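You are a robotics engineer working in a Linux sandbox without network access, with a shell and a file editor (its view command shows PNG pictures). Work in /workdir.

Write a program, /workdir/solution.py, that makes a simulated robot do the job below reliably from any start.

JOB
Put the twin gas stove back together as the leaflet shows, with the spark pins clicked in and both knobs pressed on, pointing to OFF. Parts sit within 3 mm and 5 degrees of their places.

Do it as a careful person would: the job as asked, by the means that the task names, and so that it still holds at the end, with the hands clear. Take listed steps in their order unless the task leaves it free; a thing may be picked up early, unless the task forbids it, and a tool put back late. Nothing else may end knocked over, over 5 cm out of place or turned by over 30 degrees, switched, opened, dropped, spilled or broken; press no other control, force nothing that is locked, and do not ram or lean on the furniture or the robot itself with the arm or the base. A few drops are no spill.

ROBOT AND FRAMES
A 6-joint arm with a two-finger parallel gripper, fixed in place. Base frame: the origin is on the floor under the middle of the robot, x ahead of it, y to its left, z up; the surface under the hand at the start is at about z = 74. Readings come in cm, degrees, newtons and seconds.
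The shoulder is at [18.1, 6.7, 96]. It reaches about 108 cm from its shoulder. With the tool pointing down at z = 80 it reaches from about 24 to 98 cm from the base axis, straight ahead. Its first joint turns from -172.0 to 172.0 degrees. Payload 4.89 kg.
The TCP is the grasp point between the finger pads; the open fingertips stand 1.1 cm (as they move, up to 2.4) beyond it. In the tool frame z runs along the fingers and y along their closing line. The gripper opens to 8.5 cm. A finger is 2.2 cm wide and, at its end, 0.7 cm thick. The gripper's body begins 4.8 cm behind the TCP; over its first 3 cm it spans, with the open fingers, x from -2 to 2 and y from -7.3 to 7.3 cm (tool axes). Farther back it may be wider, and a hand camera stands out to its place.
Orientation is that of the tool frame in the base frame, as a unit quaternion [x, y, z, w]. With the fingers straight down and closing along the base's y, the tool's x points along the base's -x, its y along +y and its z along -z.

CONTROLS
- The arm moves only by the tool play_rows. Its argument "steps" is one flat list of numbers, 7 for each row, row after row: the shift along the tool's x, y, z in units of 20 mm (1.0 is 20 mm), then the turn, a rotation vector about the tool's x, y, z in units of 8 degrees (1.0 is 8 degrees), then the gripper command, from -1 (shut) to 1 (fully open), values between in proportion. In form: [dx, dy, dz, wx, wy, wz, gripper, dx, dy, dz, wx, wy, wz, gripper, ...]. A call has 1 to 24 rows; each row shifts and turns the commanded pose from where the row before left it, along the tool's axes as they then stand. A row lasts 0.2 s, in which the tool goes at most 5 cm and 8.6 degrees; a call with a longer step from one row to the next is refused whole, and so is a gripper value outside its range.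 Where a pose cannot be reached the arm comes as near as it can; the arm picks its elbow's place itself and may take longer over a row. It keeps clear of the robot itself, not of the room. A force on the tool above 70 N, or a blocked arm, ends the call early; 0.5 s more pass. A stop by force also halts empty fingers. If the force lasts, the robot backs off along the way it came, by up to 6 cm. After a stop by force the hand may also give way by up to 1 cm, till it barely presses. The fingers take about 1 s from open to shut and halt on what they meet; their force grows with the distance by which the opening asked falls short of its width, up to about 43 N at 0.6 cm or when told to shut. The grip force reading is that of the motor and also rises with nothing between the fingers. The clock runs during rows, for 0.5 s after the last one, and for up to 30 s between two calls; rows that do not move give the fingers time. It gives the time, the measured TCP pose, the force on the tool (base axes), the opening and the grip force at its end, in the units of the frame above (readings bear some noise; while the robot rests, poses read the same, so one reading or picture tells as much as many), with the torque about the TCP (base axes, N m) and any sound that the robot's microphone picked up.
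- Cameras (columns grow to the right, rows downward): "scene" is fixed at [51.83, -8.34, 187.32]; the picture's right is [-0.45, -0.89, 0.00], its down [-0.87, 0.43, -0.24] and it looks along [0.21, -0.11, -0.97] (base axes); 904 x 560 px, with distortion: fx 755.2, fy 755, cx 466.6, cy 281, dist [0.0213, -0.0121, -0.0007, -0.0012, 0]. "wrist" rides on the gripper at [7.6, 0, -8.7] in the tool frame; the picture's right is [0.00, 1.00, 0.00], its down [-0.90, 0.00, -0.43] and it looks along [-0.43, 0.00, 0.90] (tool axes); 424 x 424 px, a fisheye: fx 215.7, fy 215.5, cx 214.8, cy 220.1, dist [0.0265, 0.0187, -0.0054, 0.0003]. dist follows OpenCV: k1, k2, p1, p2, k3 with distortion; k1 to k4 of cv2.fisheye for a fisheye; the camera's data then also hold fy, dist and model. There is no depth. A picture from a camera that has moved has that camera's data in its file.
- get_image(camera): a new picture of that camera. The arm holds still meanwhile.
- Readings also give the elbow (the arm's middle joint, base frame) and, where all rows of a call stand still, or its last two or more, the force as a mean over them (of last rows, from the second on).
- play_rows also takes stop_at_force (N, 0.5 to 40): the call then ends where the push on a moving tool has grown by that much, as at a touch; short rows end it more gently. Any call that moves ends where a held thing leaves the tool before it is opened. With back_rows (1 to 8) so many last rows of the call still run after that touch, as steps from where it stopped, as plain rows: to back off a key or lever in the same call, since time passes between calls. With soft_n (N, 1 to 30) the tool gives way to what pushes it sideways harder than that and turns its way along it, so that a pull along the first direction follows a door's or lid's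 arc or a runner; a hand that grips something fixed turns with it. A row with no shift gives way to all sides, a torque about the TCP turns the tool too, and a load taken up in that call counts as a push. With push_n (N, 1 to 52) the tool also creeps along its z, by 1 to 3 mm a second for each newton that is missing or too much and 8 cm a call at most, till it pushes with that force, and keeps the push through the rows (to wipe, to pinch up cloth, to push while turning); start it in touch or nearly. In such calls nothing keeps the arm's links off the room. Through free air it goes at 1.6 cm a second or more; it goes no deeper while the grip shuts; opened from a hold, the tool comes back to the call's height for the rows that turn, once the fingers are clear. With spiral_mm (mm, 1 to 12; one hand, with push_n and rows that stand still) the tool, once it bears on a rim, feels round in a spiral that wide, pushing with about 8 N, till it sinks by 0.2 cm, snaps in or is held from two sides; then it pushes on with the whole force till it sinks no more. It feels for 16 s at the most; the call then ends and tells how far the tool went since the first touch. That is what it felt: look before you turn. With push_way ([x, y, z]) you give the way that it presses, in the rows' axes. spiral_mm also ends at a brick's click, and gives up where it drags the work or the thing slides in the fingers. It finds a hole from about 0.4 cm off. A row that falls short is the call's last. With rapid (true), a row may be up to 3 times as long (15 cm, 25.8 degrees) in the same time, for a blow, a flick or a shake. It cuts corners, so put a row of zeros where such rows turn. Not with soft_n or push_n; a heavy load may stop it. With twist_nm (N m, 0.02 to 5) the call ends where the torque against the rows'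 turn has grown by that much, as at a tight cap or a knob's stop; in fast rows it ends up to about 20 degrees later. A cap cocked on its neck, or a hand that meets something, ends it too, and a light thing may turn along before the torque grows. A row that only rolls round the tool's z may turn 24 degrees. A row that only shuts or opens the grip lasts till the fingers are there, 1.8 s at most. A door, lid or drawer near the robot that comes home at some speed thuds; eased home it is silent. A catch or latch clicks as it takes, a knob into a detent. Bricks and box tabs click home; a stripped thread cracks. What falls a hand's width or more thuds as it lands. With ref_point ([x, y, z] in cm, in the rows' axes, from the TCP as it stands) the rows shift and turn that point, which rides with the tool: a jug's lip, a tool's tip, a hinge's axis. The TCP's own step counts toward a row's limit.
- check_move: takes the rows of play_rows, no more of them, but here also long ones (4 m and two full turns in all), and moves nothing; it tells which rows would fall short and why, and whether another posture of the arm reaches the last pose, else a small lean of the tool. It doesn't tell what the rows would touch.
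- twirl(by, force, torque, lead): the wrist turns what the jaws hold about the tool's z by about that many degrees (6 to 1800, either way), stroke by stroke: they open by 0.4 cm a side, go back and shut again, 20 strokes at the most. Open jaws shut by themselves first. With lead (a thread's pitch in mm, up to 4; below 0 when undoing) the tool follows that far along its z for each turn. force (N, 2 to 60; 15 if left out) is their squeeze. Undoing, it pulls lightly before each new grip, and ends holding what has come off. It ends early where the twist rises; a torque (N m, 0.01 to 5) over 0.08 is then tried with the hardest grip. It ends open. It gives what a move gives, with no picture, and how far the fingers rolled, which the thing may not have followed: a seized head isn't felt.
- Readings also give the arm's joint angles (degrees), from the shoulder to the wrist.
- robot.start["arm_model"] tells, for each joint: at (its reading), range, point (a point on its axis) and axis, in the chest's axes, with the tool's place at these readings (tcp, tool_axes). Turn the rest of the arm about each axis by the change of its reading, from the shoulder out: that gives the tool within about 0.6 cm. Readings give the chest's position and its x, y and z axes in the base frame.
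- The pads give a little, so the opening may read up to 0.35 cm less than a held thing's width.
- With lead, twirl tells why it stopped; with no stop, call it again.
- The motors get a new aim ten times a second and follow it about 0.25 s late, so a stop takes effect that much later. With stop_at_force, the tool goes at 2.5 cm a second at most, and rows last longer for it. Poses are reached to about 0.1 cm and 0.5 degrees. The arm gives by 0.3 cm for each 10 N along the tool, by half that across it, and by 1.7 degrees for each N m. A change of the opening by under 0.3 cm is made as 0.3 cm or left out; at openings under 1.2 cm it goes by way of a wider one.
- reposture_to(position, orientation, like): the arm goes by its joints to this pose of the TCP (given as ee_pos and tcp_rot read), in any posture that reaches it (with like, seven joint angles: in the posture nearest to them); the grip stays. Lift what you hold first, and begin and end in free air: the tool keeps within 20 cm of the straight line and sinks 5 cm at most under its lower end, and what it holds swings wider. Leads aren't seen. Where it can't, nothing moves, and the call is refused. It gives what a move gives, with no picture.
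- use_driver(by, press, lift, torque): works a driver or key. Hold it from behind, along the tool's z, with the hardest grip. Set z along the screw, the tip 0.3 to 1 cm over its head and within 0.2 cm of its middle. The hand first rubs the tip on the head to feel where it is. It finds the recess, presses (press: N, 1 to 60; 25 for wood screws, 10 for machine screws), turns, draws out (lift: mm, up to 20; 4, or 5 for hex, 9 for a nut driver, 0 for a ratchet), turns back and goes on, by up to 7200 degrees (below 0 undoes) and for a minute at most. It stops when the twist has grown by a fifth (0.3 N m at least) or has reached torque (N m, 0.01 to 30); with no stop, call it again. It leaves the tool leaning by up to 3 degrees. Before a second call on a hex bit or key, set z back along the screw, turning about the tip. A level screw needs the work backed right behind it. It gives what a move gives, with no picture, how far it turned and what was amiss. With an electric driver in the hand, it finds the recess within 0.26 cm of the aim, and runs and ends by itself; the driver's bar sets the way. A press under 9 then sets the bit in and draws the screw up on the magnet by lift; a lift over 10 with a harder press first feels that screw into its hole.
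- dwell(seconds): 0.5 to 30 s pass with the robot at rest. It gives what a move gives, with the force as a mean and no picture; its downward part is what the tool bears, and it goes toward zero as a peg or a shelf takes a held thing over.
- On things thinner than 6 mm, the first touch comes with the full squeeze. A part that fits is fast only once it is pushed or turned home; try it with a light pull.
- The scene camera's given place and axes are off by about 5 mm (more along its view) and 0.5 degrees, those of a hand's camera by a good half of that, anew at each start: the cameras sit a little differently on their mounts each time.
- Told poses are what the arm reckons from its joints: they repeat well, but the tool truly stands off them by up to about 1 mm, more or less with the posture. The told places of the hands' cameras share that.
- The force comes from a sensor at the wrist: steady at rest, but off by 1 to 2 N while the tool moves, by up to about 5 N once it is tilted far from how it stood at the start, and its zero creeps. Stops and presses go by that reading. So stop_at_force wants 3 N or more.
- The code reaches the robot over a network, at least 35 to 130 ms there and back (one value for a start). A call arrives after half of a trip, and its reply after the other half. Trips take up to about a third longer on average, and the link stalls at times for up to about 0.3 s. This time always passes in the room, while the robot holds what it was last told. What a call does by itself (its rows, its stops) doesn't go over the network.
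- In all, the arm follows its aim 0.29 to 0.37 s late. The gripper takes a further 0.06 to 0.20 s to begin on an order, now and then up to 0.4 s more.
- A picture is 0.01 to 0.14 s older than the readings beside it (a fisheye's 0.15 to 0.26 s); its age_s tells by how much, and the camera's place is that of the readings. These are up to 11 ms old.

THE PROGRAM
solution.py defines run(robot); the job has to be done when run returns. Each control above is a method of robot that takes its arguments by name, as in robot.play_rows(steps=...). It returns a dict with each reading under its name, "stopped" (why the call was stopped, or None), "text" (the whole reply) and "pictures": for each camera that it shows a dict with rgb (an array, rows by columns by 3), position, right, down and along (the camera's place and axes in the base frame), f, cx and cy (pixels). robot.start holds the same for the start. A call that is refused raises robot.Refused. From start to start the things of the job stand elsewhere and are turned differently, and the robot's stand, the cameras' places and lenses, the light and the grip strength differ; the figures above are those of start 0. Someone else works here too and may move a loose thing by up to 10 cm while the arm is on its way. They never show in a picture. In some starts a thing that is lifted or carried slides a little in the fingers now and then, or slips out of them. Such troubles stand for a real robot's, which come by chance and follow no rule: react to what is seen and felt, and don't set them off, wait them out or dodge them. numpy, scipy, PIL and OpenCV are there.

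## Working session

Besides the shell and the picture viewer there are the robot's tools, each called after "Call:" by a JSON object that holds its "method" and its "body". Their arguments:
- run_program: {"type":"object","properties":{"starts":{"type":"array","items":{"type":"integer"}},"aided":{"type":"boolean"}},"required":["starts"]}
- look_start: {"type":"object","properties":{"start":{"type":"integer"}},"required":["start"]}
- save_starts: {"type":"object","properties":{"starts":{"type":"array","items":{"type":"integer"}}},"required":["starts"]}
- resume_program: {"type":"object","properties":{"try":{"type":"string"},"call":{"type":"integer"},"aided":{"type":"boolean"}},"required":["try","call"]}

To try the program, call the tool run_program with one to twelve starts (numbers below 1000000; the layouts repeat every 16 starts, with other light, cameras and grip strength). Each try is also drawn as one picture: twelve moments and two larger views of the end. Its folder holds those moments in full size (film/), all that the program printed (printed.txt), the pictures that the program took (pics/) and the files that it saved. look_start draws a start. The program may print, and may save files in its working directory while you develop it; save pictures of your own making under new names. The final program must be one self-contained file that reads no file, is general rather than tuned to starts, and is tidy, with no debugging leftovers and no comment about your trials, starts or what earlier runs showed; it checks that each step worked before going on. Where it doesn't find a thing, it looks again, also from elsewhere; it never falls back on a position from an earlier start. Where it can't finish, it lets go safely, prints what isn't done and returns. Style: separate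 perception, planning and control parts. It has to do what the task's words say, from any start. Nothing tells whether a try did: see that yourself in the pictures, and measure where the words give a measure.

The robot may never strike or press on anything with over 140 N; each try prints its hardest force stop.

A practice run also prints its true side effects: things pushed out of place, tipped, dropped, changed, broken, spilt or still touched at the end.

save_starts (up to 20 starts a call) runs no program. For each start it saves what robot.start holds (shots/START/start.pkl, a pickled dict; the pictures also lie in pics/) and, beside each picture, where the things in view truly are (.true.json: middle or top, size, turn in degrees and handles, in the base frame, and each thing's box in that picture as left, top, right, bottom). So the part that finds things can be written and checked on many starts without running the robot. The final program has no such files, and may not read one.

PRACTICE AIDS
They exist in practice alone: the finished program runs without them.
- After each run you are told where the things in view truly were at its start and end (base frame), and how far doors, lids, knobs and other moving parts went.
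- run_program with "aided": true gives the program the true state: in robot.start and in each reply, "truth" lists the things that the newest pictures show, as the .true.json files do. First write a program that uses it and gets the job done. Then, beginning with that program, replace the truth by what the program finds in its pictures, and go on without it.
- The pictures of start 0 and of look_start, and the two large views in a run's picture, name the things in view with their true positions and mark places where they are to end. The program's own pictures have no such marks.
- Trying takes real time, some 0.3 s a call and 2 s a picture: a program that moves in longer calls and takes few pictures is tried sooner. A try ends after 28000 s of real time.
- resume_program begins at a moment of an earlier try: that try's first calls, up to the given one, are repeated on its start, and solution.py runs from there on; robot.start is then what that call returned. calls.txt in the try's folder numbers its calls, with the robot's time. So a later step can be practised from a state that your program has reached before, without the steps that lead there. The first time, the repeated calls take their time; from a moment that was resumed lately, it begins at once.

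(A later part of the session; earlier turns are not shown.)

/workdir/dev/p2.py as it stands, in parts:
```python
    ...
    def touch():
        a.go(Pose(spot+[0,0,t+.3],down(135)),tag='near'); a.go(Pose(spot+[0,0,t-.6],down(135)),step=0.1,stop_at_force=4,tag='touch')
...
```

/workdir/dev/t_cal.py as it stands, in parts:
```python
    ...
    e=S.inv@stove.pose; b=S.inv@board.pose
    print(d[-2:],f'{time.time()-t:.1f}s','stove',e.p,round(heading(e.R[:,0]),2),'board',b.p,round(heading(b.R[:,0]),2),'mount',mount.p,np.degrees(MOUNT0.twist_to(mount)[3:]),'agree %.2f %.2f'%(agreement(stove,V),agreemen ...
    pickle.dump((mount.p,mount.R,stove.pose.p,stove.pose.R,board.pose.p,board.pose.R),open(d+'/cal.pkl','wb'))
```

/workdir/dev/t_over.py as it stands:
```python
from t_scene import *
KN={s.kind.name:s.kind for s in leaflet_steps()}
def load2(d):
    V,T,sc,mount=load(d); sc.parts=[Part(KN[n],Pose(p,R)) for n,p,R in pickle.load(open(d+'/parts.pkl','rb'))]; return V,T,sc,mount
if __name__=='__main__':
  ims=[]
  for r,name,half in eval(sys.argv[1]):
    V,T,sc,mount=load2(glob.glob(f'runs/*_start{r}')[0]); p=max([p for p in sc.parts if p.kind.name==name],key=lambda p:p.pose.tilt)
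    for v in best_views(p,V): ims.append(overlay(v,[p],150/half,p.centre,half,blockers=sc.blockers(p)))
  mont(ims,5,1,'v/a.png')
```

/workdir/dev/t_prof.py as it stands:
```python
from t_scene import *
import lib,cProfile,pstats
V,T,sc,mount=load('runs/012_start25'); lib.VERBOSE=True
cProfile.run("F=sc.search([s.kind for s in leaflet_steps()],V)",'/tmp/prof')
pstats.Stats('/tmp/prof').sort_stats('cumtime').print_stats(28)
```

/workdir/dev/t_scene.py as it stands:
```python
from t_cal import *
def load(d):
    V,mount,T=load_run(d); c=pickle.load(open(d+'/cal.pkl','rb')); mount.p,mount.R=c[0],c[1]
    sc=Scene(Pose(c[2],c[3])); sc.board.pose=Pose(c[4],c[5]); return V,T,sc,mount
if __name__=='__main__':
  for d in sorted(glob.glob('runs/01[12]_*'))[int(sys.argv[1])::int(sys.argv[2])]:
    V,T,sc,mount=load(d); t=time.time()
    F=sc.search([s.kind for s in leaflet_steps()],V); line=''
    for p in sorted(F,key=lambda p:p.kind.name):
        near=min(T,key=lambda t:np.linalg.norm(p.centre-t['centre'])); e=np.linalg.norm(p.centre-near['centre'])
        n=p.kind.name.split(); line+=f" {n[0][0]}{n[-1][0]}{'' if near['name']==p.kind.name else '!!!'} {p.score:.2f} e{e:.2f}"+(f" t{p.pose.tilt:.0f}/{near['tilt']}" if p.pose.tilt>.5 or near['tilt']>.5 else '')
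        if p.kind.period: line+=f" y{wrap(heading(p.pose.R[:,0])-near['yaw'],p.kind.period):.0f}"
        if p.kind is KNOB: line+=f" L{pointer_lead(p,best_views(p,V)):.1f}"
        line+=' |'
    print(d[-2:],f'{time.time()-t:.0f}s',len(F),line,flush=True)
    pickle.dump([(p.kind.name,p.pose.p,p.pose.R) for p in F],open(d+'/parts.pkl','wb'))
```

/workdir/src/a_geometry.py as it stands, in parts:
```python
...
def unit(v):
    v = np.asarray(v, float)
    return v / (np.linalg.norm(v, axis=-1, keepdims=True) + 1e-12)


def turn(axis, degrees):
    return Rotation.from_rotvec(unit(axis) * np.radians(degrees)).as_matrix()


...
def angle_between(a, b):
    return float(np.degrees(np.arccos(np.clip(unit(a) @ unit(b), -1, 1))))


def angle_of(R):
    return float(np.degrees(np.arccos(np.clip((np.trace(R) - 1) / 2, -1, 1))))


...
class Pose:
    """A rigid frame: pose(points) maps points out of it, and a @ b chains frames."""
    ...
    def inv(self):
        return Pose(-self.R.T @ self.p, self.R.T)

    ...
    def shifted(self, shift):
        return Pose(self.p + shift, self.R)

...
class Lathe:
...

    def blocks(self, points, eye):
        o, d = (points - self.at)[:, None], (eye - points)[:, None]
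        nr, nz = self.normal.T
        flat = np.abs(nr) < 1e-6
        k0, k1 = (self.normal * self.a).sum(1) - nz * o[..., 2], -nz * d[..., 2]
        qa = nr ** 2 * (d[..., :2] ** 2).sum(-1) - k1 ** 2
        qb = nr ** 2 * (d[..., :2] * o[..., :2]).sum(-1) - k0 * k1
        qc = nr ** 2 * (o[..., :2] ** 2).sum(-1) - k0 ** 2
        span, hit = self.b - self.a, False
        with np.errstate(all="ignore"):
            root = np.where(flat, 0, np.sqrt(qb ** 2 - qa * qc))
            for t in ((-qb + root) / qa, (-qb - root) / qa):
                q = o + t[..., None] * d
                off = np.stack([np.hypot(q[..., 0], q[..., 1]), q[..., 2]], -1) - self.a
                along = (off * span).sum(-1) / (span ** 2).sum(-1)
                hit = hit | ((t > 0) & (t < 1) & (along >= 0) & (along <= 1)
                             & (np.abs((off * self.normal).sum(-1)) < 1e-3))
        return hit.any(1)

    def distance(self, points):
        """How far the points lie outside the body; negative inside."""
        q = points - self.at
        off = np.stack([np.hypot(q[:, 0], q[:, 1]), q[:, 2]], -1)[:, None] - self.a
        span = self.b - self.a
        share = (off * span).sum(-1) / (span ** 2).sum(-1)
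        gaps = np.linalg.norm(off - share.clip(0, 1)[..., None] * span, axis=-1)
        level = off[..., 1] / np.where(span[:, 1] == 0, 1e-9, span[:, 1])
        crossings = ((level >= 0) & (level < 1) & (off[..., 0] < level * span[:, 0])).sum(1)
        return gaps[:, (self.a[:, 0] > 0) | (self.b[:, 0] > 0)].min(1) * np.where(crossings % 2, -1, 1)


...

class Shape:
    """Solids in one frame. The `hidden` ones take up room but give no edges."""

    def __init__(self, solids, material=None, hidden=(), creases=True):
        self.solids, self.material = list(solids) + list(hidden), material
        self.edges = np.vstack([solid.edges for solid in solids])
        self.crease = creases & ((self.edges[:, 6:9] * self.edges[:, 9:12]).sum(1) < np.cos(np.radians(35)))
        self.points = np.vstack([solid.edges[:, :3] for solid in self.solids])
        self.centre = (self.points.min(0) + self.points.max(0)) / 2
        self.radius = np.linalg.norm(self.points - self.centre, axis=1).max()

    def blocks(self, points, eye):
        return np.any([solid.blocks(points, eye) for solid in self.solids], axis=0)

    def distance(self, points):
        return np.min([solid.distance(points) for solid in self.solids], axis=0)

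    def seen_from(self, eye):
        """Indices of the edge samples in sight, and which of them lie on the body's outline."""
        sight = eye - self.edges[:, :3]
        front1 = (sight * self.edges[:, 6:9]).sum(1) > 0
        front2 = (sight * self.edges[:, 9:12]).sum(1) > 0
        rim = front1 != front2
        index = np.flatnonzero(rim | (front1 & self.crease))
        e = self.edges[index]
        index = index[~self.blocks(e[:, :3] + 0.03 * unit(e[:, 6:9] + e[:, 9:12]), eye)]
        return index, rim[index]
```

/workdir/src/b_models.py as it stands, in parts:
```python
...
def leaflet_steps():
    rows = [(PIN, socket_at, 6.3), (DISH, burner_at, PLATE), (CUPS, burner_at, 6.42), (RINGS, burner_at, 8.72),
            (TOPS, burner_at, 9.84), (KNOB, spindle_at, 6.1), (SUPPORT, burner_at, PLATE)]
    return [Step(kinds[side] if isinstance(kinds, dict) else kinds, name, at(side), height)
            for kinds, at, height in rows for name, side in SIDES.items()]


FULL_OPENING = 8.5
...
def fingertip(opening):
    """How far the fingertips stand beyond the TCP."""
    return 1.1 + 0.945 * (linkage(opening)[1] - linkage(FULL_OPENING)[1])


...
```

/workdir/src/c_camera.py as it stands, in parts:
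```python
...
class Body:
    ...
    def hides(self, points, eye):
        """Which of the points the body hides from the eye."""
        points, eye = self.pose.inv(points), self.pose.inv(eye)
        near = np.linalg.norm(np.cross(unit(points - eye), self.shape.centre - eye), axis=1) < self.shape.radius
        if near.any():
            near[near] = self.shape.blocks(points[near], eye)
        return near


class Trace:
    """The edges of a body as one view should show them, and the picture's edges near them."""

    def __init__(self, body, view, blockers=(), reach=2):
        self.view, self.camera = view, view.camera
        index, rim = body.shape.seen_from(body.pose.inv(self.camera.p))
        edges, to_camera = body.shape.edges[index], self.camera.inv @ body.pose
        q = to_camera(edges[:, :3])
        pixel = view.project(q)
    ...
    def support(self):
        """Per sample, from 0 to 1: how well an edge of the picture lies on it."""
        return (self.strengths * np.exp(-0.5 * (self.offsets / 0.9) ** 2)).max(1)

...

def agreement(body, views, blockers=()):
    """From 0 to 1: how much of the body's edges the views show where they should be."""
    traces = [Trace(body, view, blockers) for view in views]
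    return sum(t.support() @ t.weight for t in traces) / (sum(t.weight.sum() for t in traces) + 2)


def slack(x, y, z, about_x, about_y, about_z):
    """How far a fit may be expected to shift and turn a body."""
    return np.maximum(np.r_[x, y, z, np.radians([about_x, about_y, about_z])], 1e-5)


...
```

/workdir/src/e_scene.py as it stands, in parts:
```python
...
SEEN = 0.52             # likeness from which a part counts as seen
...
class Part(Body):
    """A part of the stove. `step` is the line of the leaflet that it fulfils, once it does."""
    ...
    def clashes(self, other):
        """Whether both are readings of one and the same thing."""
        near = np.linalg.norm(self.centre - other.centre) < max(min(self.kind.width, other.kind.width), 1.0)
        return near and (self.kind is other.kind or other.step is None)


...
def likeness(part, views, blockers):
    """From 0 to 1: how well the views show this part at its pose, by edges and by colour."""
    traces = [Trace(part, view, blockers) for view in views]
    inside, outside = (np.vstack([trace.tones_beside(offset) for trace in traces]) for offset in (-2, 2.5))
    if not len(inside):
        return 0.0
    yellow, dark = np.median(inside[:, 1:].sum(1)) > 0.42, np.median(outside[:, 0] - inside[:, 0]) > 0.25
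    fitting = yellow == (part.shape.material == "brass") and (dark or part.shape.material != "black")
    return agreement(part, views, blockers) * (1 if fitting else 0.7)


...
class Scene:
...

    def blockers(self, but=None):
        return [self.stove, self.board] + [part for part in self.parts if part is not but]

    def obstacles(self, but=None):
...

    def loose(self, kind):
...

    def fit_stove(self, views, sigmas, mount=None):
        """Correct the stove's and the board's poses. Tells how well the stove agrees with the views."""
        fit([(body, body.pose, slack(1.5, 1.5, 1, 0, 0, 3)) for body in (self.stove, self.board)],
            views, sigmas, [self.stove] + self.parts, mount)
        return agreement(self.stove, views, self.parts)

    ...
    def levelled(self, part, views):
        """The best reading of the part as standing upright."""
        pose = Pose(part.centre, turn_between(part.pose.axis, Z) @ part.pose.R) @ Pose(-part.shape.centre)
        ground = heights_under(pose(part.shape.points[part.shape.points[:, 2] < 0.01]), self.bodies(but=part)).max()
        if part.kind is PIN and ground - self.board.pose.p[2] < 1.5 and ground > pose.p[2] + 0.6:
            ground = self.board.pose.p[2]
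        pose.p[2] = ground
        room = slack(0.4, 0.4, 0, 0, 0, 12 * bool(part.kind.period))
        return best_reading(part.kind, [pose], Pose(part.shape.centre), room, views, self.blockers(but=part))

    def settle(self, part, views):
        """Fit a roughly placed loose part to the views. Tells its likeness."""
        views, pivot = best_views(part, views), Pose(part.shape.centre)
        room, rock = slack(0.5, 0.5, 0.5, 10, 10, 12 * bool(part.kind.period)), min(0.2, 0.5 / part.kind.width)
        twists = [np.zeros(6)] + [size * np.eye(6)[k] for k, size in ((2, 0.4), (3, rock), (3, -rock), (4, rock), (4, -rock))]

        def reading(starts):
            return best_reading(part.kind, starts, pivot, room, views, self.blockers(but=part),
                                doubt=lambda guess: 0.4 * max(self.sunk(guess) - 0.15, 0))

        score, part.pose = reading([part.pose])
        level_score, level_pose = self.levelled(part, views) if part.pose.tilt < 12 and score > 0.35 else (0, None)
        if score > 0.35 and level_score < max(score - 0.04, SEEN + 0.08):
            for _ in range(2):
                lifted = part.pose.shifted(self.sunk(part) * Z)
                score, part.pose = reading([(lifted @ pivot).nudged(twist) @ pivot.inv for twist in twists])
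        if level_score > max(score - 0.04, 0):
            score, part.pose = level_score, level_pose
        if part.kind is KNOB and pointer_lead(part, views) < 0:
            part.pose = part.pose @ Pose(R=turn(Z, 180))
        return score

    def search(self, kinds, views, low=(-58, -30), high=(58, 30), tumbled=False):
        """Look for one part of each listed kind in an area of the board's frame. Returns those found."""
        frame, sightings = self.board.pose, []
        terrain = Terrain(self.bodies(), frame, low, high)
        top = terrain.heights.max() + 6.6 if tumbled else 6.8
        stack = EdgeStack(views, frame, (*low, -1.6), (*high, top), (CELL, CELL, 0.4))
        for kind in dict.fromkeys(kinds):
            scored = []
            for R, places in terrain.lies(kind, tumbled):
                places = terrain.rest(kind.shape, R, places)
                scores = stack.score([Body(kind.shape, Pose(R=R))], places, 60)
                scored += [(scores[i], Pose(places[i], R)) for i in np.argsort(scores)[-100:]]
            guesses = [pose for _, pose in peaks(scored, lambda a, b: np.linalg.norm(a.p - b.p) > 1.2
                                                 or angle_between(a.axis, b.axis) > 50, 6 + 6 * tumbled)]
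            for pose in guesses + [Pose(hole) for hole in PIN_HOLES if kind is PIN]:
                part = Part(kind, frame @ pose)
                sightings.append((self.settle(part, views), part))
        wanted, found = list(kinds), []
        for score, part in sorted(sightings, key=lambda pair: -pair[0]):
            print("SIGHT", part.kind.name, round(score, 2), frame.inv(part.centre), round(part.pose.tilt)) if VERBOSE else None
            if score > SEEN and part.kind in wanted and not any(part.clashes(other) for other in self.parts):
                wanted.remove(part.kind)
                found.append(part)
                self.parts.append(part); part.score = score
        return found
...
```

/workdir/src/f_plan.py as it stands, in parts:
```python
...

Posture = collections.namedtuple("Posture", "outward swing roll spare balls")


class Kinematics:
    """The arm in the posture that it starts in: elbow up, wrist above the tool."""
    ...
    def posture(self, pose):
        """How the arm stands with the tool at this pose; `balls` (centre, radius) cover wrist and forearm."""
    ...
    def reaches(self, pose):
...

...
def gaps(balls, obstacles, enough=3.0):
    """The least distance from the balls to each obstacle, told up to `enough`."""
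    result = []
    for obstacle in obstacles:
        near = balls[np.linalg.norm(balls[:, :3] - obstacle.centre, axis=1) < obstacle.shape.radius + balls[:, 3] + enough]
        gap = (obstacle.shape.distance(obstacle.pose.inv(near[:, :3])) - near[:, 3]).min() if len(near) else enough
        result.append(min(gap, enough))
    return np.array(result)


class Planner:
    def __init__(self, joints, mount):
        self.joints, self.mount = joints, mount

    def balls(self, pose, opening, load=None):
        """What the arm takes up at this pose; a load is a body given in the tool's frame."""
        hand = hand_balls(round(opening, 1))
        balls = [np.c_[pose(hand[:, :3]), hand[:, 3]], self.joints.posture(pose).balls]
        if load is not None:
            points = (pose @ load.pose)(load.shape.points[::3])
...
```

```bash
cd /workdir && python - <<'E'
s=open('/workdir/src/a_geometry.py').read()
a=s.index('class Shape:'); b=s.index('    def seen_from(self')
s=s[:a]+'''def ball_round(points):
    """Centre and radius of a ball that holds the points."""
    centre = (points.min(0) + points.max(0)) / 2
    return centre, np.linalg.norm(points - centre, axis=1).max()


class Shape:
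    """Solids in one frame. The `hidden` ones take up room but give no edges."""

    def __init__(self, solids, material=None, hidden=(), creases=True):
        self.solids, self.material = list(solids) + list(hidden), material
        self.edges = np.vstack([solid.edges for solid in solids])
        self.crease = creases & ((self.edges[:, 6:9] * self.edges[:, 9:12]).sum(1) < np.cos(np.radians(35)))
        self.points = np.vstack([solid.edges[:, :3] for solid in self.solids])
        self.centre, self.radius = ball_round(self.points)
        self.centres, self.radii = map(np.array, zip(*(ball_round(solid.edges[:, :3]) for solid in self.solids)))

    def blocks(self, points, eye):
        """Which of the sight lines from the eye to the points pass through the shape."""
        sight, to_centres = points - eye, self.centres - eye
        lengths, along = np.einsum("ij,ij->i", sight, sight), to_centres @ sight.T
        share = (along / lengths).clip(0, 1)
        misses = (to_centres ** 2).sum(1)[:, None] - share * (2 * along - share * lengths)
        near, hit = misses < (1.02 * self.radii[:, None]) ** 2, np.zeros(len(points), bool)
        for k in np.flatnonzero(near.any(1)):
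            hit[near[k]] |= self.solids[k].blocks(points[near[k]], eye)
        return hit

    def distance(self, points, enough=np.inf):
        """How far the points lie outside the shape; what exceeds `enough` is not told exactly."""
        distances = np.linalg.norm(points - self.centres[:, None], axis=2) - self.radii[:, None]
        near = distances < enough
        for k in np.flatnonzero(near.any(1)):
            distances[k, near[k]] = self.solids[k].distance(points[near[k]])
        return distances.min(0)

'''+s[b:]
a=s.index('    def blocks(self, points, eye):\n        o, d'); b=s.index('    def distance(self, points):\n        """How far the points lie outside the body; neg')
s=s[:a]+'''    def blocks(self, points, eye):
        """Which sight lines cut one of the cones that the outline's pieces sweep."""
        (x, y, z), (dx, dy, dz) = (points - self.at).T, (eye - points).T
        (nr, nz), (ar, az), (sr, sz) = (columns.T[..., None] for columns in (self.normal, self.a, self.b - self.a))
        k0, k1 = nr * ar + nz * (az - z), -nz * dz
        qa = nr ** 2 * (dx * dx + dy * dy) - k1 ** 2
        qb = nr ** 2 * (dx * x + dy * y) - k0 * k1
        qc = nr ** 2 * (x * x + y * y) - k0 ** 2
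        with np.errstate(all="ignore"):
            root = np.where(np.abs(nr) < 1e-6, 0, np.sqrt(qb ** 2 - qa * qc))
            t = np.array([root - qb, -root - qb]) / qa
            off_r, off_z = np.sqrt((x + t * dx) ** 2 + (y + t * dy) ** 2) - ar, z + t * dz - az
            along = (off_r * sr + off_z * sz) / (sr ** 2 + sz ** 2)
            return ((t > 0) & (t < 1) & (along >= 0) & (along <= 1) & (np.abs(off_r * nr + off_z * nz) < 1e-3)).any((0, 1))

'''+s[b:]
open('/workdir/src/a_geometry.py','w').write(s)

s=open('/workdir/src/c_camera.py').read()
a=s.index('        points, eye = self.pose.inv(points), self.pose.inv(eye)'); b=s.index('class Trace:')
s=s[:a]+'''        to_body = self.pose.inv
        return self.shape.blocks(to_body(points), to_body(eye))


'''+s[b:]
a=s.index('def agreement('); b=s.index('def slack(')
s=s[:a]+'''def agreement(traces):
    """From 0 to 1: how much of the traced edges the views show where they should be."""
    return sum(t.support() @ t.weight for t in traces) / (sum(t.weight.sum() for t in traces) + 2)


'''+s[b:]
open('/workdir/src/c_camera.py','w').write(s)

s=open('/workdir/src/e_scene.py').read()
s=s.replace('agreement(part, views, blockers) *','agreement(traces) *')
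s=s.replace('agreement(self.stove, views, self.parts)','agreement([Trace(self.stove, view, self.parts) for view in views])')
s=s.replace('''        return [self.stove, self.board] + [part for part in self.parts if part is not but]''','''        """What may hide a part."""
        return [self.stove, self.board] + [other for other in self.parts
                                           if other is not but and np.linalg.norm(other.centre - but.centre) < 18]''')
s=s.replace('def blockers(self, but=None)','def blockers(self, but)')
s=s.replace('room = slack(0.4, 0.4, 0, 0, 0,','room = slack(0.4, 0.4, 0.03, 0, 0,')
s=s.replace('level_score < max(score - 0.04, SEEN + 0.08)','level_score < max(score - 0.08, SEEN + 0.05)').replace('level_score > max(score - 0.04, 0)','level_score > max(score - 0.08, 0)')
s=s.replace('angle_between(a.axis, b.axis) > 50, 6 + 6 * tumbled','angle_between(a.axis, b.axis) > 20, 12')
s=s.replace('''                part = Part(kind, frame @ pose)
''','''                part = Part(kind, frame @ pose)
                if any(score > SEEN + 0.12 and part.clashes(other) for score, other in sightings):
                    continue
''')
open('/workdir/src/e_scene.py','w').write(s)
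s=open('/workdir/src/f_plan.py').read()
s=s.replace('obstacle.shape.distance(obstacle.pose.inv(near[:, :3]))','obstacle.shape.distance(obstacle.pose.inv(near[:, :3]), near[:, 3] + enough)')
open('/workdir/src/f_plan.py','w').write(s)
E
sed -i 's/agreement(stove,V)/0/; s/agreement(board,V,\[stove\])/0/' dev/t_cal.py; python dev/t_prof.py | grep -v "SIGHT [a-z ]* \(0\.[0-3]\|-\)" | cut -c1-150
```

```text
SIGHT pan support 0.84 [-33.93  12.08   3.02] 0
SIGHT pan support 0.78 [37.69  7.45  3.1 ] 0
SIGHT large burner top 0.74 [-15.91 -15.85   0.7 ] 0
SIGHT large flame ring 0.73 [-23.5  -12.45   0.76] 0
SIGHT spark pin 0.71 [  2.2  -10.98   1.88] 0
SIGHT small burner top 0.71 [ -4.1  -17.78   0.24] 39
SIGHT stove knob 0.7 [ -8.19 -10.45   1.03] 0
SIGHT small flame ring 0.67 [ 13.78 -17.96   0.25] 30
SIGHT spark pin 0.65 [ -2.21 -11.     1.88] 0
SIGHT drip dish 0.65 [ 37.59 -12.83   0.67] 0
SIGHT small burner cup 0.65 [24.46 -2.95  1.44] 0
SIGHT stove knob 0.64 [  2.56 -17.71   0.56] 32
SIGHT drip dish 0.64 [-37.82  -7.86   0.67] 0
SIGHT large burner cup 0.58 [-24.49  -4.41   1.39] 2
SIGHT large burner cup 0.57 [-24.51  -4.45   1.41] 0
SIGHT large burner cup 0.56 [-24.45  -4.42   1.35] 4
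SIGHT spark pin 0.53 [  3.67 -18.21   0.88] 19
SIGHT spark pin 0.51 [43.99  3.58  0.92] 27
SIGHT stove knob 0.51 [  2.54 -17.3    1.01] 0
SIGHT small burner top 0.43 [  2.49 -17.64  -0.15] 17
SIGHT spark pin 0.42 [ 36.53 -23.26   0.77] 0
SIGHT small burner top 0.41 [  2.56 -17.61  -0.05] 19
Wed Dec 30 20:36:08 2026    /tmp/prof

         3763514 function calls (3754399 primitive calls) in 25.095 seconds

   Ordered by: cumulative time
   List reduced from 285 to 28 due to restriction <28>

   ncalls  tottime  percall  cumtime  percall filename:lineno(function)
        1    0.000    0.000   25.096   25.096 {built-in method builtins.exec}
        1    0.016    0.016   25.095   25.095 <string>:1(<module>)
        1    0.117    0.117   25.080   25.080 /workdir/src/e_scene.py:177(search)
       70    0.003    0.000   10.470    0.150 /workdir/src/e_scene.py:155(settle)
      107    0.007    0.000   10.313    0.096 /workdir/src/e_scene.py:43(best_reading)
       94    0.001    0.000    9.661    0.103 /workdir/src/e_scene.py:161(reading)
      227    0.343    0.002    8.591    0.038 /workdir/src/c_camera.py:167(fit)
     5675    0.653    0.000    8.269    0.001 /workdir/src/c_camera.py:99(__init__)
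        1    1.153    1.153    8.083    8.083 /workdir/src/d_search.py:11(__init__)
      330    3.583    0.011    6.628    0.020 /workdir/src/d_search.py:30(_plane_votes)
    18029    1.084    0.000    4.245    0.000 /workdir/src/a_geometry.py:220(blocks)
   184235    3.227    0.000    3.227    0.000 {method 'reduce' of 'numpy.ufunc' objects}
      626    3.009    0.005    3.132    0.005 /workdir/src/e_scene.py:87(rest)
     6301    0.371    0.000    2.913    0.000 /workdir/src/a_geometry.py:239(seen_from)
    11728    0.047    0.000    2.396    0.000 /workdir/src/c_camera.py:90(hides)
     5675    0.788    0.000    2.204    0.000 /workdir/src/c_camera.py:120(_find_edges)
    81999    0.053    0.000    1.721    0.000 {method 'sum' of 'numpy.ndarray' objects}
      227    0.008    0.000    1.649    0.007 /workdir/src/e_scene.py:32(likeness)
      626    0.331    0.001    1.620    0.003 /workdir/src/d_search.py:40(score)
     6755    0.161    0.000    1.594    0.000 {built-in method builtins.sum}
     9230    1.317    0.000    1.438    0.000 /workdir/src/a_geometry.py:131(blocks)
    24230    1.286    0.000    1.286    0.000 /workdir/src/c_camera.py:34(project)
41320/32415    0.067    0.000    1.240    0.000 /workdir/src/c_camera.py:71(sample)
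    14932    0.582    0.000    1.218    0.000 /workdir/src/a_geometry.py:176(blocks)
    31425    1.079    0.000    1.079    0.000 {remap}
        1    0.000    0.000    0.970    0.970 /workdir/src/e_scene.py:77(__init__)
```

```bash
cd /workdir && python - <<'E'
s=open('/workdir/src/f_plan.py').read()
s=s.replace('''Posture = collections.namedtuple("Posture", "outward swing roll spare balls")
''','''BACK_OFF = 7.0          # how far from a grasp the hand starts towards it
HOVER = 4.5             # how high above its seat a part is brought
RELEASE_PLAY = 1.1      # how much wider than a part the fingers open to leave it

Posture = collections.namedtuple("Posture", "outward swing roll spare balls")
Grasp = collections.namedtuple("Grasp", "hold pinch opening")      # `hold` is the tool's pose in the part's frame
''')
s=s.replace('''class Planner:
''','''def way_down(tool):
    """The steepest direction in which the pads can slide past a part."""
    across = tool.R[:, 1]
    return unit(across * across[2] - Z)


@functools.lru_cache(None)
def grasps_of(kind):
    """All the grasps worth trying on a kind of part, each with what it costs in firmness."""
    grasps = []
    for pinch, flip, lean in itertools.product(kind.pinches, (1, -1), range(-45, 46, 15)):
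        across = flip * pinch.across
        along = turn(across, lean) @ unit(across * across[2] - Z)
        for (depth, depth_cost), (play, play_cost) in itertools.product(((1, 0), (0.45, 0.6)), ((2.2, 0), (1.2, 0.1))):
            hold = Pose(pinch.centre + (depth * pinch.reach - fingertip(pinch.width)) * along,
                        np.array([np.cross(across, along), across, along]).T)
            cost = abs(lean) / (15 if kind.push else 40) + depth_cost + play_cost
            grasps.append((cost, Grasp(hold, pinch, min(pinch.width + play, FULL_OPENING))))
    return grasps


class Planner:
''')
s+='''
    def awkwardness(self, tool):
        """What speaks against working at this pose of the tool; infinite where the arm cannot."""
        if not (self.joints.reaches(tool) and self.joints.reaches(tool.shifted(-BACK_OFF * way_down(tool)))):
            return np.inf
        return angle_between(tool.axis, -Z) / 70 + (self.joints.posture(tool).roll / 260) ** 2

    def crowding(self, tool, openings, obstacles):
        """What the nearness of things to the hand's way down costs; infinite where it would touch."""
        balls = [self.balls(tool.shifted(-back * way_down(tool)), openings[0]) for back in (1.5, 4)]
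        gap = gaps(np.vstack(balls + [self.balls(tool, opening) for opening in openings]), obstacles, 1.5)
        return np.inf if gap.min() < 0.04 else (0.25 / (gap + 0.15) - 0.25 / 1.65).sum()

    def placing(self, kind, grasp, seat, obstacles, now=None):
        """The cost and the pose of the tool that put a part into its seat; a turn away from `now` costs too."""
        options, best = [], (np.inf, None)
        for yaw in range(0, 360, kind.period or 10):
            tool = seat @ Pose(R=turn(Z, yaw)) @ grasp.hold
            options.append((self.awkwardness(tool) + (angle_of(now.R.T @ tool.R) / 20 if now else 0), tool))
        for cost, tool in sorted(options, key=lambda option: option[0]):
            if cost < best[0]:
                cost += self.crowding(tool, (grasp.pinch.width + RELEASE_PLAY, grasp.pinch.width), obstacles)
                best = min(best, (cost, tool), key=lambda option: option[0])
        return best

    def grasp(self, part, seat, obstacles):
        """The best grasp that takes the part from where it lies to its seat, or None."""
        options = [(cost + self.awkwardness(part.pose @ grasp.hold), grasp) for cost, grasp in grasps_of(part.kind)]
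        best, placings = (np.inf, None), {}
        least_pick = least_place = np.inf
        for cost, grasp in sorted(options, key=lambda option: option[0]):
            if cost == np.inf or cost + 0.7 * (least_pick + least_place) > best[0] < np.inf:
                break
            tool = part.pose @ grasp.hold
            pick = self.crowding(tool, (grasp.opening, grasp.pinch.width), obstacles) \\
                + self.crowding(tool, (grasp.opening,), [part])
            if cost + pick < best[0]:
                alike = tuple(np.r_[grasp.hold.R[2], grasp.hold.inv.p].round(2)) if part.kind.period < 360 else id(grasp)
                if alike not in placings:
                    placings[alike] = self.placing(part.kind, grasp, seat, obstacles)[0]
                least_pick, least_place = min(least_pick, pick), min(least_place, placings[alike])
                best = min(best, (cost + pick + placings[alike], grasp), key=lambda option: option[0])
        return best[1]
'''
open('/workdir/src/f_plan.py','w').write(s)
E
cat > dev/t_grasp.py <<'E'
from t_over import *
if __name__=='__main__':
 for d in sorted(glob.glob('runs/01[12]_*'))[int(sys.argv[1])::int(sys.argv[2])]:
    V,T,sc,mount=load2(d); n=int(d[-2:])%16; st=pickle.load(open(f'shots/{n}/start.pkl','rb')); pl=Planner(Kinematics(st),mount); print(d)
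    for step in leaflet_steps():
        L=sc.loose(step.kind)
        if not L: continue
        seat=sc.stove.pose@step.seat; p=min(L,key=lambda p:np.linalg.norm(p.centre-seat.p)); t=time.time(); O=sc.obstacles(but=p)
        g=pl.grasp(p,seat,O); t=time.time()-t
        if g is None: print('   ',step.name,'NONE',f'{t:.1f}s')
        else:
            tool=p.pose@g.hold; c,pt=pl.placing(p.kind,g,seat,O)
            gp=gaps(pl.balls(tool,g.opening),O); gq=gaps(pl.balls(pt,g.pinch.width+RELEASE_PLAY),O); depth=(g.hold((0,0,fingertip(g.pinch.width)))-g.pinch.centre)@g.hold.axis
            print(f"    {step.name:32s} {t:4.1f}s ptilt {p.pose.tilt:2.0f} lean {180-g.hold.tilt:2.0f} depth {depth/g.pinch.reach:.1f} play {g.opening-g.pinch.width:.1f} pick tilt {180-tool.tilt:2.0f} roll {pl.joints.posture(tool).roll:4.0f} gaps {np.sort(gp)[:2]} | place {c:.2f} roll {pl.joints.posture(pt).roll:4.0f} gaps {np.sort(gq)[:2]}",flush=True)
        p.pose=seat; p.step=step
E
(python dev/t_scene.py 0 2 >/tmp/a.txt &  python dev/t_scene.py 1 2 >/tmp/b.txt; wait); cut -c1-12 /tmp/a.txt /tmp/b.txt | tr '\n' ' '; (python dev/t_grasp.py 0 4 >/tmp/a.txt &  python dev/t_grasp.py 2 4 >/tmp/b.txt; wait); cat /tmp/a.txt /tmp/b.txt
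```

```text
16 23s 14  d 19 26s 14  d 21 26s 14  d 23 23s 14  d 26 23s 14  d 28 23s 14  d 30 26s 14  d 17 23s 14  d 20 24s 14  d 22 23s 14  d 25 25s 14  d 27 24s 14  d 29 27s 14  d 31 25s 14  d runs/011_start16
    spark pin on the left             2.1s ptilt  0 lean 15 depth 1.0 play 2.2 pick tilt 15 roll  -27 gaps [0.23 1.51] | place 0.36 roll    5 gaps [0.84 3.  ]
    spark pin on the right            0.5s ptilt  0 lean  0 depth 1.0 play 2.2 pick tilt  0 roll  -29 gaps [0.51 1.56] | place 0.09 roll    1 gaps [0.95 3.  ]
    drip dish on the left             0.8s ptilt  0 lean  6 depth 1.0 play 2.2 pick tilt  6 roll   23 gaps [0.43 1.53] | place 0.41 roll   -0 gaps [0.38 2.99]
    drip dish on the right            1.2s ptilt  0 lean  6 depth 1.0 play 2.2 pick tilt  6 roll  -26 gaps [0.75 1.49] | place 0.41 roll    0 gaps [0.38 3.  ]
    large burner cup on the left      0.4s ptilt  0 lean  0 depth 1.0 play 2.2 pick tilt  0 roll  -57 gaps [2.07 2.54] | place 0.00 roll    1 gaps [1.86 2.07]
    small burner cup on the right     0.6s ptilt  0 lean  0 depth 1.0 play 2.2 pick tilt  0 roll   71 gaps [1.41 1.91] | place 0.07 roll    2 gaps [1.51 2.27]
    large flame ring on the left      0.7s ptilt  0 lean  0 depth 1.0 play 2.2 pick tilt  0 roll   -7 gaps [1.24 2.34] | place 0.77 roll   -4 gaps [0.69 2.55]
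    small flame ring on the right     0.7s ptilt  0 lean  0 depth 1.0 play 2.2 pick tilt  0 roll   -3 gaps [1.1 2.2] | place 0.77 roll   -3 gaps [0.64 2.67]
    large burner top on the left      1.0s ptilt  0 lean  0 depth 1.0 play 2.2 pick tilt  0 roll    2 gaps [1.15 2.25] | place 1.19 roll    1 gaps [0.42 1.46]
    small burner top on the right     0.8s ptilt  0 lean  0 depth 1.0 play 2.2 pick tilt  0 roll    5 gaps [1.02 1.96] | place 1.10 roll    2 gaps [0.43 1.41]
    stove knob on the left            0.1s ptilt  0 lean  0 depth 1.0 play 1.2 pick tilt  0 roll   14 gaps [0.25 1.77] | place 0.72 roll -162 gaps [0.93 3.  ]
    stove knob on the right           0.1s ptilt  0 lean  0 depth 1.0 play 2.2 pick tilt  0 roll  151 gaps [0.74 1.84] | place 0.34 roll   13 gaps [0.93 3.  ]
    pan support on the left           0.1s ptilt  0 lean 45 depth 1.0 play 2.2 pick tilt 45 roll   24 gaps [3. 3.] | place 0.91 roll  -24 gaps [0.73 0.91]
    pan support on the right          0.1s ptilt  0 lean  0 depth 1.0 play 2.2 pick tilt  0 roll   32 gaps [3. 3.] | place 0.02 roll  -36 gaps [1.45 1.78]
runs/012_start21
    spark pin on the left             0.5s ptilt  0 lean  0 depth 1.0 play 2.2 pick tilt  0 roll  -18 gaps [0.5  1.86] | place 0.09 roll    0 gaps [0.95 3.  ]
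    spark pin on the right            0.5s ptilt  0 lean  0 depth 1.0 play 2.2 pick tilt  0 roll   -6 gaps [0.5  2.67] | place 0.09 roll    1 gaps [0.95 3.  ]
    drip dish on the left             0.7s ptilt  0 lean  6 depth 1.0 play 2.2 pick tilt  6 roll  -35 gaps [0.78 1.52] | place 0.41 roll   12 gaps [0.38 3.  ]
    drip dish on the right            1.2s ptilt  0 lean  6 depth 1.0 play 2.2 pick tilt  6 roll  -26 gaps [0.82 1.56] | place 0.41 roll    4 gaps [0.38 3.  ]
    large burner cup on the left      0.3s ptilt  1 lean  0 depth 1.0 play 2.2 pick tilt  1 roll  -35 gaps [0.63 1.18] | place 0.00 roll    1 gaps [1.86 2.07]
    small burner cup on the right     0.5s ptilt  0 lean  0 depth 1.0 play 2.2 pick tilt  0 roll   75 gaps [1.42 1.95] | place 0.08 roll   -4 gaps [1.51 2.27]
    large flame ring on the left      0.7s ptilt  0 lean  0 depth 1.0 play 2.2 pick tilt  0 roll   -2 gaps [1.23 1.28] | place 0.77 roll    1 gaps [0.69 2.55]
    small flame ring on the right     1.0s ptilt  0 lean  0 depth 1.0 play 2.2 pick tilt  0 roll    2 gaps [1.13 2.23] | place 0.77 roll    1 gaps [0.64 2.67]
    large burner top on the left      0.9s ptilt  0 lean  0 depth 1.0 play 2.2 pick tilt  0 roll   22 gaps [1.17 2.27] | place 1.19 roll    1 gaps [0.42 1.46]
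    small burner top on the right     1.7s ptilt 42 lean  0 depth 1.0 play 2.2 pick tilt 42 roll   31 gaps [0.79 0.98] | place 1.10 roll    1 gaps [0.43 1.41]
    stove knob on the left            0.0s ptilt 30 lean  0 depth 1.0 play 2.2 pick tilt 30 roll  -18 gaps [0.24 0.89] | place 0.35 roll   25 gaps [0.93 3.  ]
    stove knob on the right           0.0s ptilt 31 lean  0 depth 1.0 play 2.2 pick tilt 31 roll   11 gaps [0.35 0.55] | place 0.72 roll -161 gaps [0.93 3.  ]
    pan support on the left NONE 0.0s
    pan support on the right          0.2s ptilt  0 lean  0 depth 1.0 play 2.2 pick tilt  0 roll   34 gaps [3. 3.] | place 0.02 roll  -31 gaps [1.45 1.78]
runs/012_start26
    spark pin on the left             0.5s ptilt  0 lean  0 depth 1.0 play 2.2 pick tilt  0 roll  -29 gaps [0.5  1.81] | place 0.09 roll    2 gaps [0.95 3.  ]
    spark pin on the right            0.5s ptilt  0 lean  0 depth 1.0 play 2.2 pick tilt  0 roll   -5 gaps [0.5  1.91] | place 0.09 roll    4 gaps [0.95 3.  ]
    drip dish on the left             1.0s ptilt  9 lean  6 depth 1.0 play 2.2 pick tilt  3 roll   18 gaps [1.28 2.38] | place 0.41 roll    1 gaps [0.38 3.  ]
    drip dish on the right            1.0s ptilt  0 lean  6 depth 1.0 play 2.2 pick tilt  6 roll    2 gaps [0.75 1.49] | place 0.41 roll   -0 gaps [0.38 3.  ]
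    large burner cup on the left      0.3s ptilt  0 lean  0 depth 1.0 play 2.2 pick tilt  0 roll   -8 gaps [1.79 1.86] | place 0.00 roll    3 gaps [1.86 2.07]
    small burner cup on the right     0.4s ptilt  0 lean  0 depth 1.0 play 2.2 pick tilt  0 roll   56 gaps [1.45 1.9 ] | place 0.08 roll    4 gaps [1.51 2.27]
    large flame ring on the left      0.7s ptilt  0 lean  0 depth 1.0 play 2.2 pick tilt  0 roll   -2 gaps [1.2 2.3] | place 0.77 roll    3 gaps [0.69 3.  ]
    small flame ring on the right     0.8s ptilt  0 lean 15 depth 1.0 play 2.2 pick tilt 15 roll    6 gaps [0.79 1.89] | place 1.23 roll   -1 gaps [0.61 2.52]
    large burner top on the left      0.7s ptilt  0 lean  0 depth 1.0 play 2.2 pick tilt  0 roll   15 gaps [1.13 2.23] | place 1.19 roll    3 gaps [0.42 1.46]
    small burner top on the right     0.7s ptilt  0 lean  0 depth 1.0 play 2.2 pick tilt  0 roll   -3 gaps [0.98 2.08] | place 1.10 roll    4 gaps [0.43 1.41]
    stove knob on the left            0.1s ptilt  0 lean  0 depth 1.0 play 2.2 pick tilt  0 roll -130 gaps [0.76 1.86] | place 0.34 roll   15 gaps [0.93 3.  ]
    stove knob on the right           0.1s ptilt  0 lean  0 depth 1.0 play 2.2 pick tilt  0 roll  135 gaps [0.72 1.16] | place 0.34 roll    7 gaps [0.93 3.  ]
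    pan support on the left           0.1s ptilt  8 lean  0 depth 1.0 play 2.2 pick tilt  8 roll  -41 gaps [3. 3.] | place 0.13 roll  -29 gaps [1.08 1.31]
    pan support on the right          0.2s ptilt  0 lean  0 depth 1.0 play 2.2 pick tilt  0 roll   19 gaps [3. 3.] | place 0.03 roll   41 gaps [1.45 1.78]
runs/012_start30
    spark pin on the left             0.5s ptilt  0 lean  0 depth 1.0 play 2.2 pick tilt  0 roll  -29 gaps [0.5  1.38] | place 0.09 roll    2 gaps [0.95 3.  ]
    spark pin on the right            0.5s ptilt  0 lean  0 depth 1.0 play 2.2 pick tilt  0 roll   -5 gaps [0.5  2.95] | place 0.09 roll    4 gaps [0.95 3.  ]
    drip dish on the left             1.3s ptilt  0 lean  6 depth 1.0 play 2.2 pick tilt  6 roll   51 gaps [0.78 1.52] | place 0.41 roll    6 gaps [0.38 3.  ]
    drip dish on the right            1.1s ptilt  0 lean  6 depth 1.0 play 2.2 pick tilt  6 roll    5 gaps [0.41 1.51] | place 0.41 roll   -3 gaps [0.38 3.  ]
    large burner cup on the left      0.4s ptilt  0 lean  0 depth 1.0 play 2.2 pick tilt  0 roll   81 gaps [1.26 1.48] | place 0.00 roll    3 gaps [1.86 2.07]
    small burner cup on the right     0.4s ptilt  0 lean 15 depth 1.0 play 2.2 pick tilt 15 roll    2 gaps [1.65 2.17] | place 0.30 roll    3 gaps [1.47 2.07]
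    large flame ring on the left      0.7s ptilt  0 lean  0 depth 1.0 play 2.2 pick tilt  0 roll   -7 gaps [1.26 1.27] | place 0.77 roll    3 gaps [0.69 3.  ]
    small flame ring on the right     0.6s ptilt  0 lean  0 depth 1.0 play 2.2 pick tilt  0 roll  -19 gaps [1.08 2.18] | place 0.77 roll   -1 gaps [0.64 2.67]
    large burner top on the left      0.7s ptilt  0 lean  0 depth 1.0 play 2.2 pick tilt  0 roll   15 gaps [1.18 2.28] | place 1.19 roll    3 gaps [0.42 1.46]
    small burner top on the right     0.7s ptilt  0 lean  0 depth 1.0 play 2.2 pick tilt  0 roll    2 gaps [1.03 2.13] | place 1.10 roll   -1 gaps [0.43 1.41]
    stove knob on the left            0.0s ptilt  0 lean  0 depth 1.0 play 2.2 pick tilt  0 roll   18 gaps [0.8 1.9] | place 0.74 roll -165 gaps [0.93 3.  ]
    stove knob on the right           0.1s ptilt  0 lean  0 depth 1.0 play 2.2 pick tilt  0 roll   51 gaps [0.58 0.76] | place 0.34 roll    7 gaps [0.93 3.  ]
    pan support on the left           0.1s ptilt  8 lean  0 depth 1.0 play 2.2 pick tilt  8 roll   15 gaps [3. 3.] | place 0.13 roll  -29 gaps [1.08 1.31]
    pan support on the right          0.1s ptilt  0 lean  0 depth 1.0 play 2.2 pick tilt  0 roll   19 gaps [3. 3.] | place 0.03 roll   41 gaps [1.45 1.78]
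runs/012_start19
    spark pin on the left             0.6s ptilt  0 lean  0 depth 1.0 play 2.2 pick tilt  0 roll  -20 gaps [0.5  1.83] | place 0.09 roll   -2 gaps [0.95 3.  ]
    spark pin on the right            0.6s ptilt  0 lean  0 depth 1.0 play 2.2 pick tilt  0 roll    6 gaps [0.49 2.73] | place 0.09 roll    3 gaps [0.95 3.  ]
    drip dish on the left             1.0s ptilt 10 lean  6 depth 1.0 play 2.2 pick tilt  4 roll   20 gaps [1.43 2.53] | place 0.41 roll   -2 gaps [0.38 2.79]
    drip dish on the right            1.3s ptilt  0 lean  6 depth 1.0 play 2.2 pick tilt  6 roll  -39 gaps [0.77 1.51] | place 0.41 roll    0 gaps [0.38 3.  ]
    large burner cup on the left      0.4s ptilt  1 lean  0 depth 1.0 play 2.2 pick tilt  1 roll  -49 gaps [1.99 2.42] | place 0.00 roll    5 gaps [1.86 2.07]
    small burner cup on the right     0.6s ptilt  0 lean  0 depth 1.0 play 2.2 pick tilt  0 roll   69 gaps [1.   1.42] | place 0.07 roll    3 gaps [1.51 2.27]
    large flame ring on the left      0.7s ptilt  0 lean  0 depth 1.0 play 2.2 pick tilt  0 roll   -2 gaps [1.27 1.95] | place 0.77 roll   -0 gaps [0.69 2.55]
    small flame ring on the right     0.7s ptilt  0 lean  0 depth 1.0 play 2.2 pick tilt  0 roll    3 gaps [1.11 2.21] | place 0.77 roll    3 gaps [0.64 2.67]
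    large burner top on the left      1.6s ptilt 32 lean  0 depth 1.0 play 2.2 pick tilt 32 roll   41 gaps [0.89 1.26] | place 1.19 roll    5 gaps [0.42 1.46]
    small burner top on the right     0.8s ptilt  0 lean  0 depth 1.0 play 2.2 pick tilt  0 roll    6 gaps [1.01 2.11] | place 1.10 roll   -2 gaps [0.43 1.41]
    stove knob on the left            0.1s ptilt  0 lean  0 depth 1.0 play 2.2 pick tilt  0 roll  -54 gaps [0.73 0.73] | place 0.35 roll   23 gaps [0.93 3.  ]
    stove knob on the right           0.0s ptilt  0 lean  0 depth 1.0 play 2.2 pick tilt  0 roll   -5 gaps [0.74 1.84] | place 0.74 roll -164 gaps [0.93 3.  ]
    pan support on the left           0.1s ptilt  0 lean 15 depth 1.0 play 2.2 pick tilt 15 roll   42 gaps [3. 3.] | place 0.46 roll  -23 gaps [0.79 1.02]
    pan support on the right          0.1s ptilt  0 lean  0 depth 1.0 play 2.2 pick tilt  0 roll   29 gaps [3. 3.] | place 0.02 roll  -34 gaps [1.45 1.78]
runs/012_start23
    spark pin on the left             0.9s ptilt  0 lean  0 depth 1.0 play 2.2 pick tilt  0 roll  -35 gaps [0.5  1.53] | place 0.09 roll    3 gaps [0.95 3.  ]
    spark pin on the right            0.5s ptilt  0 lean  0 depth 1.0 play 2.2 pick tilt  0 roll    6 gaps [0.49 2.94] | place 0.09 roll    3 gaps [0.95 3.  ]
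    drip dish on the left             0.9s ptilt  9 lean  6 depth 1.0 play 2.2 pick tilt  4 roll   20 gaps [1.35 2.45] | place 0.41 roll   -2 gaps [0.38 2.79]
    drip dish on the right            1.2s ptilt  0 lean  6 depth 1.0 play 2.2 pick tilt  6 roll  -32 gaps [0.45 1.52] | place 0.41 roll    0 gaps [0.38 3.  ]
    large burner cup on the left      0.3s ptilt  0 lean  0 depth 1.0 play 2.2 pick tilt  0 roll  -38 gaps [2.07 2.44] | place 0.00 roll   -0 gaps [1.86 2.07]
    small burner cup on the right     0.5s ptilt  0 lean  0 depth 1.0 play 2.2 pick tilt  0 roll   69 gaps [1.43 1.91] | place 0.07 roll    3 gaps [1.51 2.27]
    large flame ring on the left      0.7s ptilt  0 lean  0 depth 1.0 play 2.2 pick tilt  0 roll   -1 gaps [1.25 2.08] | place 0.77 roll   -0 gaps [0.69 2.55]
    small flame ring on the right     0.8s ptilt  0 lean  0 depth 1.0 play 2.2 pick tilt  0 roll  -31 gaps [0.25 1.09] | place 0.77 roll   -2 gaps [0.64 2.67]
    large burner top on the left      0.8s ptilt  0 lean  0 depth 1.0 play 2.2 pick tilt  0 roll    7 gaps [1.17 2.27] | place 1.19 roll    5 gaps [0.42 1.46]
    small burner top on the right     0.7s ptilt  0 lean  0 depth 1.0 play 2.2 pick tilt  0 roll  -25 gaps [0.59 1.01] | place 1.10 roll   -2 gaps [0.43 1.41]
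    stove knob on the left            0.0s ptilt  0 lean  0 depth 1.0 play 2.2 pick tilt  0 roll   16 gaps [0.75 1.85] | place 0.70 roll -157 gaps [0.93 3.  ]
    stove knob on the right           0.0s ptilt 28 lean 15 depth 1.0 play 2.2 pick tilt 20 roll  -22 gaps [0.58 0.82] | place 0.62 roll   14 gaps [0.73 3.  ]
    pan support on the left           0.1s ptilt  0 lean 15 depth 1.0 play 2.2 pick tilt 15 roll   12 gaps [3. 3.] | place 0.46 roll  -23 gaps [0.79 1.02]
    pan support on the right          0.1s ptilt  0 lean  0 depth 1.0 play 2.2 pick tilt  0 roll   29 gaps [3. 3.] | place 0.02 roll  -34 gaps [1.45 1.78]
runs/012_start28
    spark pin on the left             0.5s ptilt  0 lean  0 depth 1.0 play 2.2 pick tilt  0 roll    5 gaps [0.49 2.94] | place 0.09 roll    5 gaps [0.95 3.  ]
    spark pin on the right            0.9s ptilt  2 lean 30 depth 0.4 play 2.2 pick tilt 29 roll   26 gaps [0.52 2.37] | place 0.54 roll   -2 gaps [0.96 3.  ]
    drip dish on the left             1.0s ptilt  0 lean  6 depth 1.0 play 2.2 pick tilt  6 roll   36 gaps [0.87 1.54] | place 0.41 roll    3 gaps [0.38 3.  ]
    drip dish on the right            1.2s ptilt  0 lean  6 depth 1.0 play 2.2 pick tilt  6 roll  -38 gaps [0.43 1.49] | place 0.41 roll   -5 gaps [0.38 3.  ]
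    large burner cup on the left      0.4s ptilt  0 lean  0 depth 1.0 play 2.2 pick tilt  0 roll  -40 gaps [0.83 1.63] | place 0.00 roll   -4 gaps [1.86 2.07]
    small burner cup on the right     0.5s ptilt  0 lean  0 depth 1.0 play 2.2 pick tilt  0 roll   64 gaps [1.42 1.89] | place 0.07 roll   -1 gaps [1.51 2.27]
    large flame ring on the left      0.8s ptilt  0 lean  0 depth 1.0 play 2.2 pick tilt  0 roll   -6 gaps [1.25 1.26] | place 0.77 roll   -4 gaps [0.69 2.55]
    small flame ring on the right     0.6s ptilt  0 lean  0 depth 1.0 play 2.2 pick tilt  0 roll   -3 gaps [1.08 2.18] | place 0.77 roll   -1 gaps [0.64 2.67]
    large burner top on the left      0.7s ptilt  0 lean  0 depth 1.0 play 2.2 pick tilt  0 roll   17 gaps [1.14 2.24] | place 1.19 roll   -4 gaps [0.42 1.46]
    small burner top on the right     2.5s ptilt 34 lean  0 depth 0.4 play 2.2 pick tilt 34 roll   31 gaps [0.8  0.83] | place 0.50 roll    4 gaps [0.55 1.6 ]
    stove knob on the left            0.0s ptilt 26 lean 15 depth 1.0 play 2.2 pick tilt 12 roll   19 gaps [0.39 1.04] | place 0.62 roll   16 gaps [0.73 3.  ]
    stove knob on the right           0.1s ptilt  0 lean  0 depth 0.4 play 1.2 pick tilt  0 roll   -0 gaps [0.2  1.05] | place 0.34 roll   11 gaps [0.93 3.  ]
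    pan support on the left           0.1s ptilt  7 lean 15 depth 1.0 play 2.2 pick tilt  9 roll  -18 gaps [3. 3.] | place 0.46 roll  -28 gaps [0.79 1.02]
    pan support on the right          0.2s ptilt  0 lean  0 depth 1.0 play 2.2 pick tilt  0 roll   24 gaps [3. 3.] | place 0.03 roll  -39 gaps [1.45 1.78]
```

```bash
cd /workdir && cat > dev/t_reach.py <<'E'
from t_over import *
st=pickle.load(open('shots/0/start.pkl','rb')); print(st['arm_model']['range'],st['arm_model']['at']); print([ (k,v) for k,v in st.items() if 'turn' in k])
for n in range(16):
    st=pickle.load(open(f'shots/{n}/start.pkl','rb')); K=Kinematics(st); T=json.load(open(glob.glob(f'shots/{n}/pics/*scene.true.json')[0]))
    T=T['things'] if isinstance(T,dict) else T
    t=max([t for t in T if t['name']=='pan support'],key=lambda t:t['centre'][0]); P=Pose([*t['centre'][:2],75.1],turn(Z,t['yaw'])); out=[]
    for r in (5,6.6,7.5):
        best=None
        for lean in range(0,75,5):
            for a in range(45,360,90):
                y=turn(Z,a)@Y; al=turn(y,lean)@-Z
                for f in (1,-1):
                    tool=P@Pose(turn(Z,a)@[r,0,5.55]+(1.3-2.4)*al,np.array([np.cross(f*y,al),f*y,al]).T)
                    if K.reaches(tool) and K.reaches(tool.shifted(7*Z)) and best is None: best=lean
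        out.append(best)
    print(n,t['centre'],t['yaw'],t['tilt'],K.shoulder,out)
E
python dev/t_reach.py; tail -45 src/f_plan.py | head -5; ls src
```

```text
[[-170.0, 170.0], [-95.0, 112.0], [0.0, 0.0], [2.0, 164.0], [-66.0, 273.0], [-170.0, 170.0], [-175.0, 175.0]] [-60.9, -3.24, 0.0, 95.92, 92.71, 89.99, -60.89]
[]
0 [113.2, -9.0, 78.2] 97.0 0 [ 5.98  0.02 96.01] [45, 40, 35]
1 [105.7, -12.7, 78.0] -138.0 7 [ 6.   -0.   96.02] [15, 10, 10]
2 [110.9, 0.9, 78.2] -45.0 0 [ 6.01 -0.01 95.99] [25, 20, 20]
3 [100.1, 0.5, 78.2] -1.0 0 [ 5.99  0.   96.  ] [5, 0, 0]
4 [102.0, -2.2, 78.1] -70.0 7 [ 5.98 -0.   96.  ] [5, 0, 0]
5 [113.3, 4.5, 77.9] 178.0 6 [ 5.99 -0.01 96.  ] [50, 45, 40]
6 [110.1, 7.4, 77.9] 83.0 6 [ 6.    0.01 96.01] [30, 25, 25]
7 [102.7, 7.4, 78.2] 31.0 0 [ 5.99 -0.01 95.99] [5, 5, 0]
8 [103.3, 4.5, 78.2] -57.0 0 [ 5.99  0.01 96.  ] [10, 5, 0]
9 [103.5, -10.3, 78.2] -81.0 0 [ 6.   -0.01 96.  ] [10, 10, 5]
10 [93.5, -0.5, 78.1] -105.0 8 [ 6.    0.01 96.01] [0, 0, 0]
11 [97.4, -18.7, 78.2] 163.0 0 [ 5.98  0.01 96.01] [0, 0, 0]
12 [101.8, -0.6, 78.0] 143.0 7 [ 6.01  0.   96.01] [5, 0, 0]
13 [98.1, -1.2, 78.2] 11.0 0 [ 6.01  0.01 96.  ] [0, 0, 0]
14 [94.1, 3.0, 78.1] 115.0 8 [ 6.01  0.01 96.01] [0, 0, 0]
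15 [104.7, -7.8, 78.2] -138.0 0 [ 6.01  0.   96.  ] [10, 5, 5]
                break
        return corners + [goal]

    def awkwardness(self, tool):
        """What speaks against working at this pose of the tool; infinite where the arm cannot."""
a_geometry.py
b_models.py
c_camera.py
d_search.py
e_scene.py
f_plan.py
g_control.py
```

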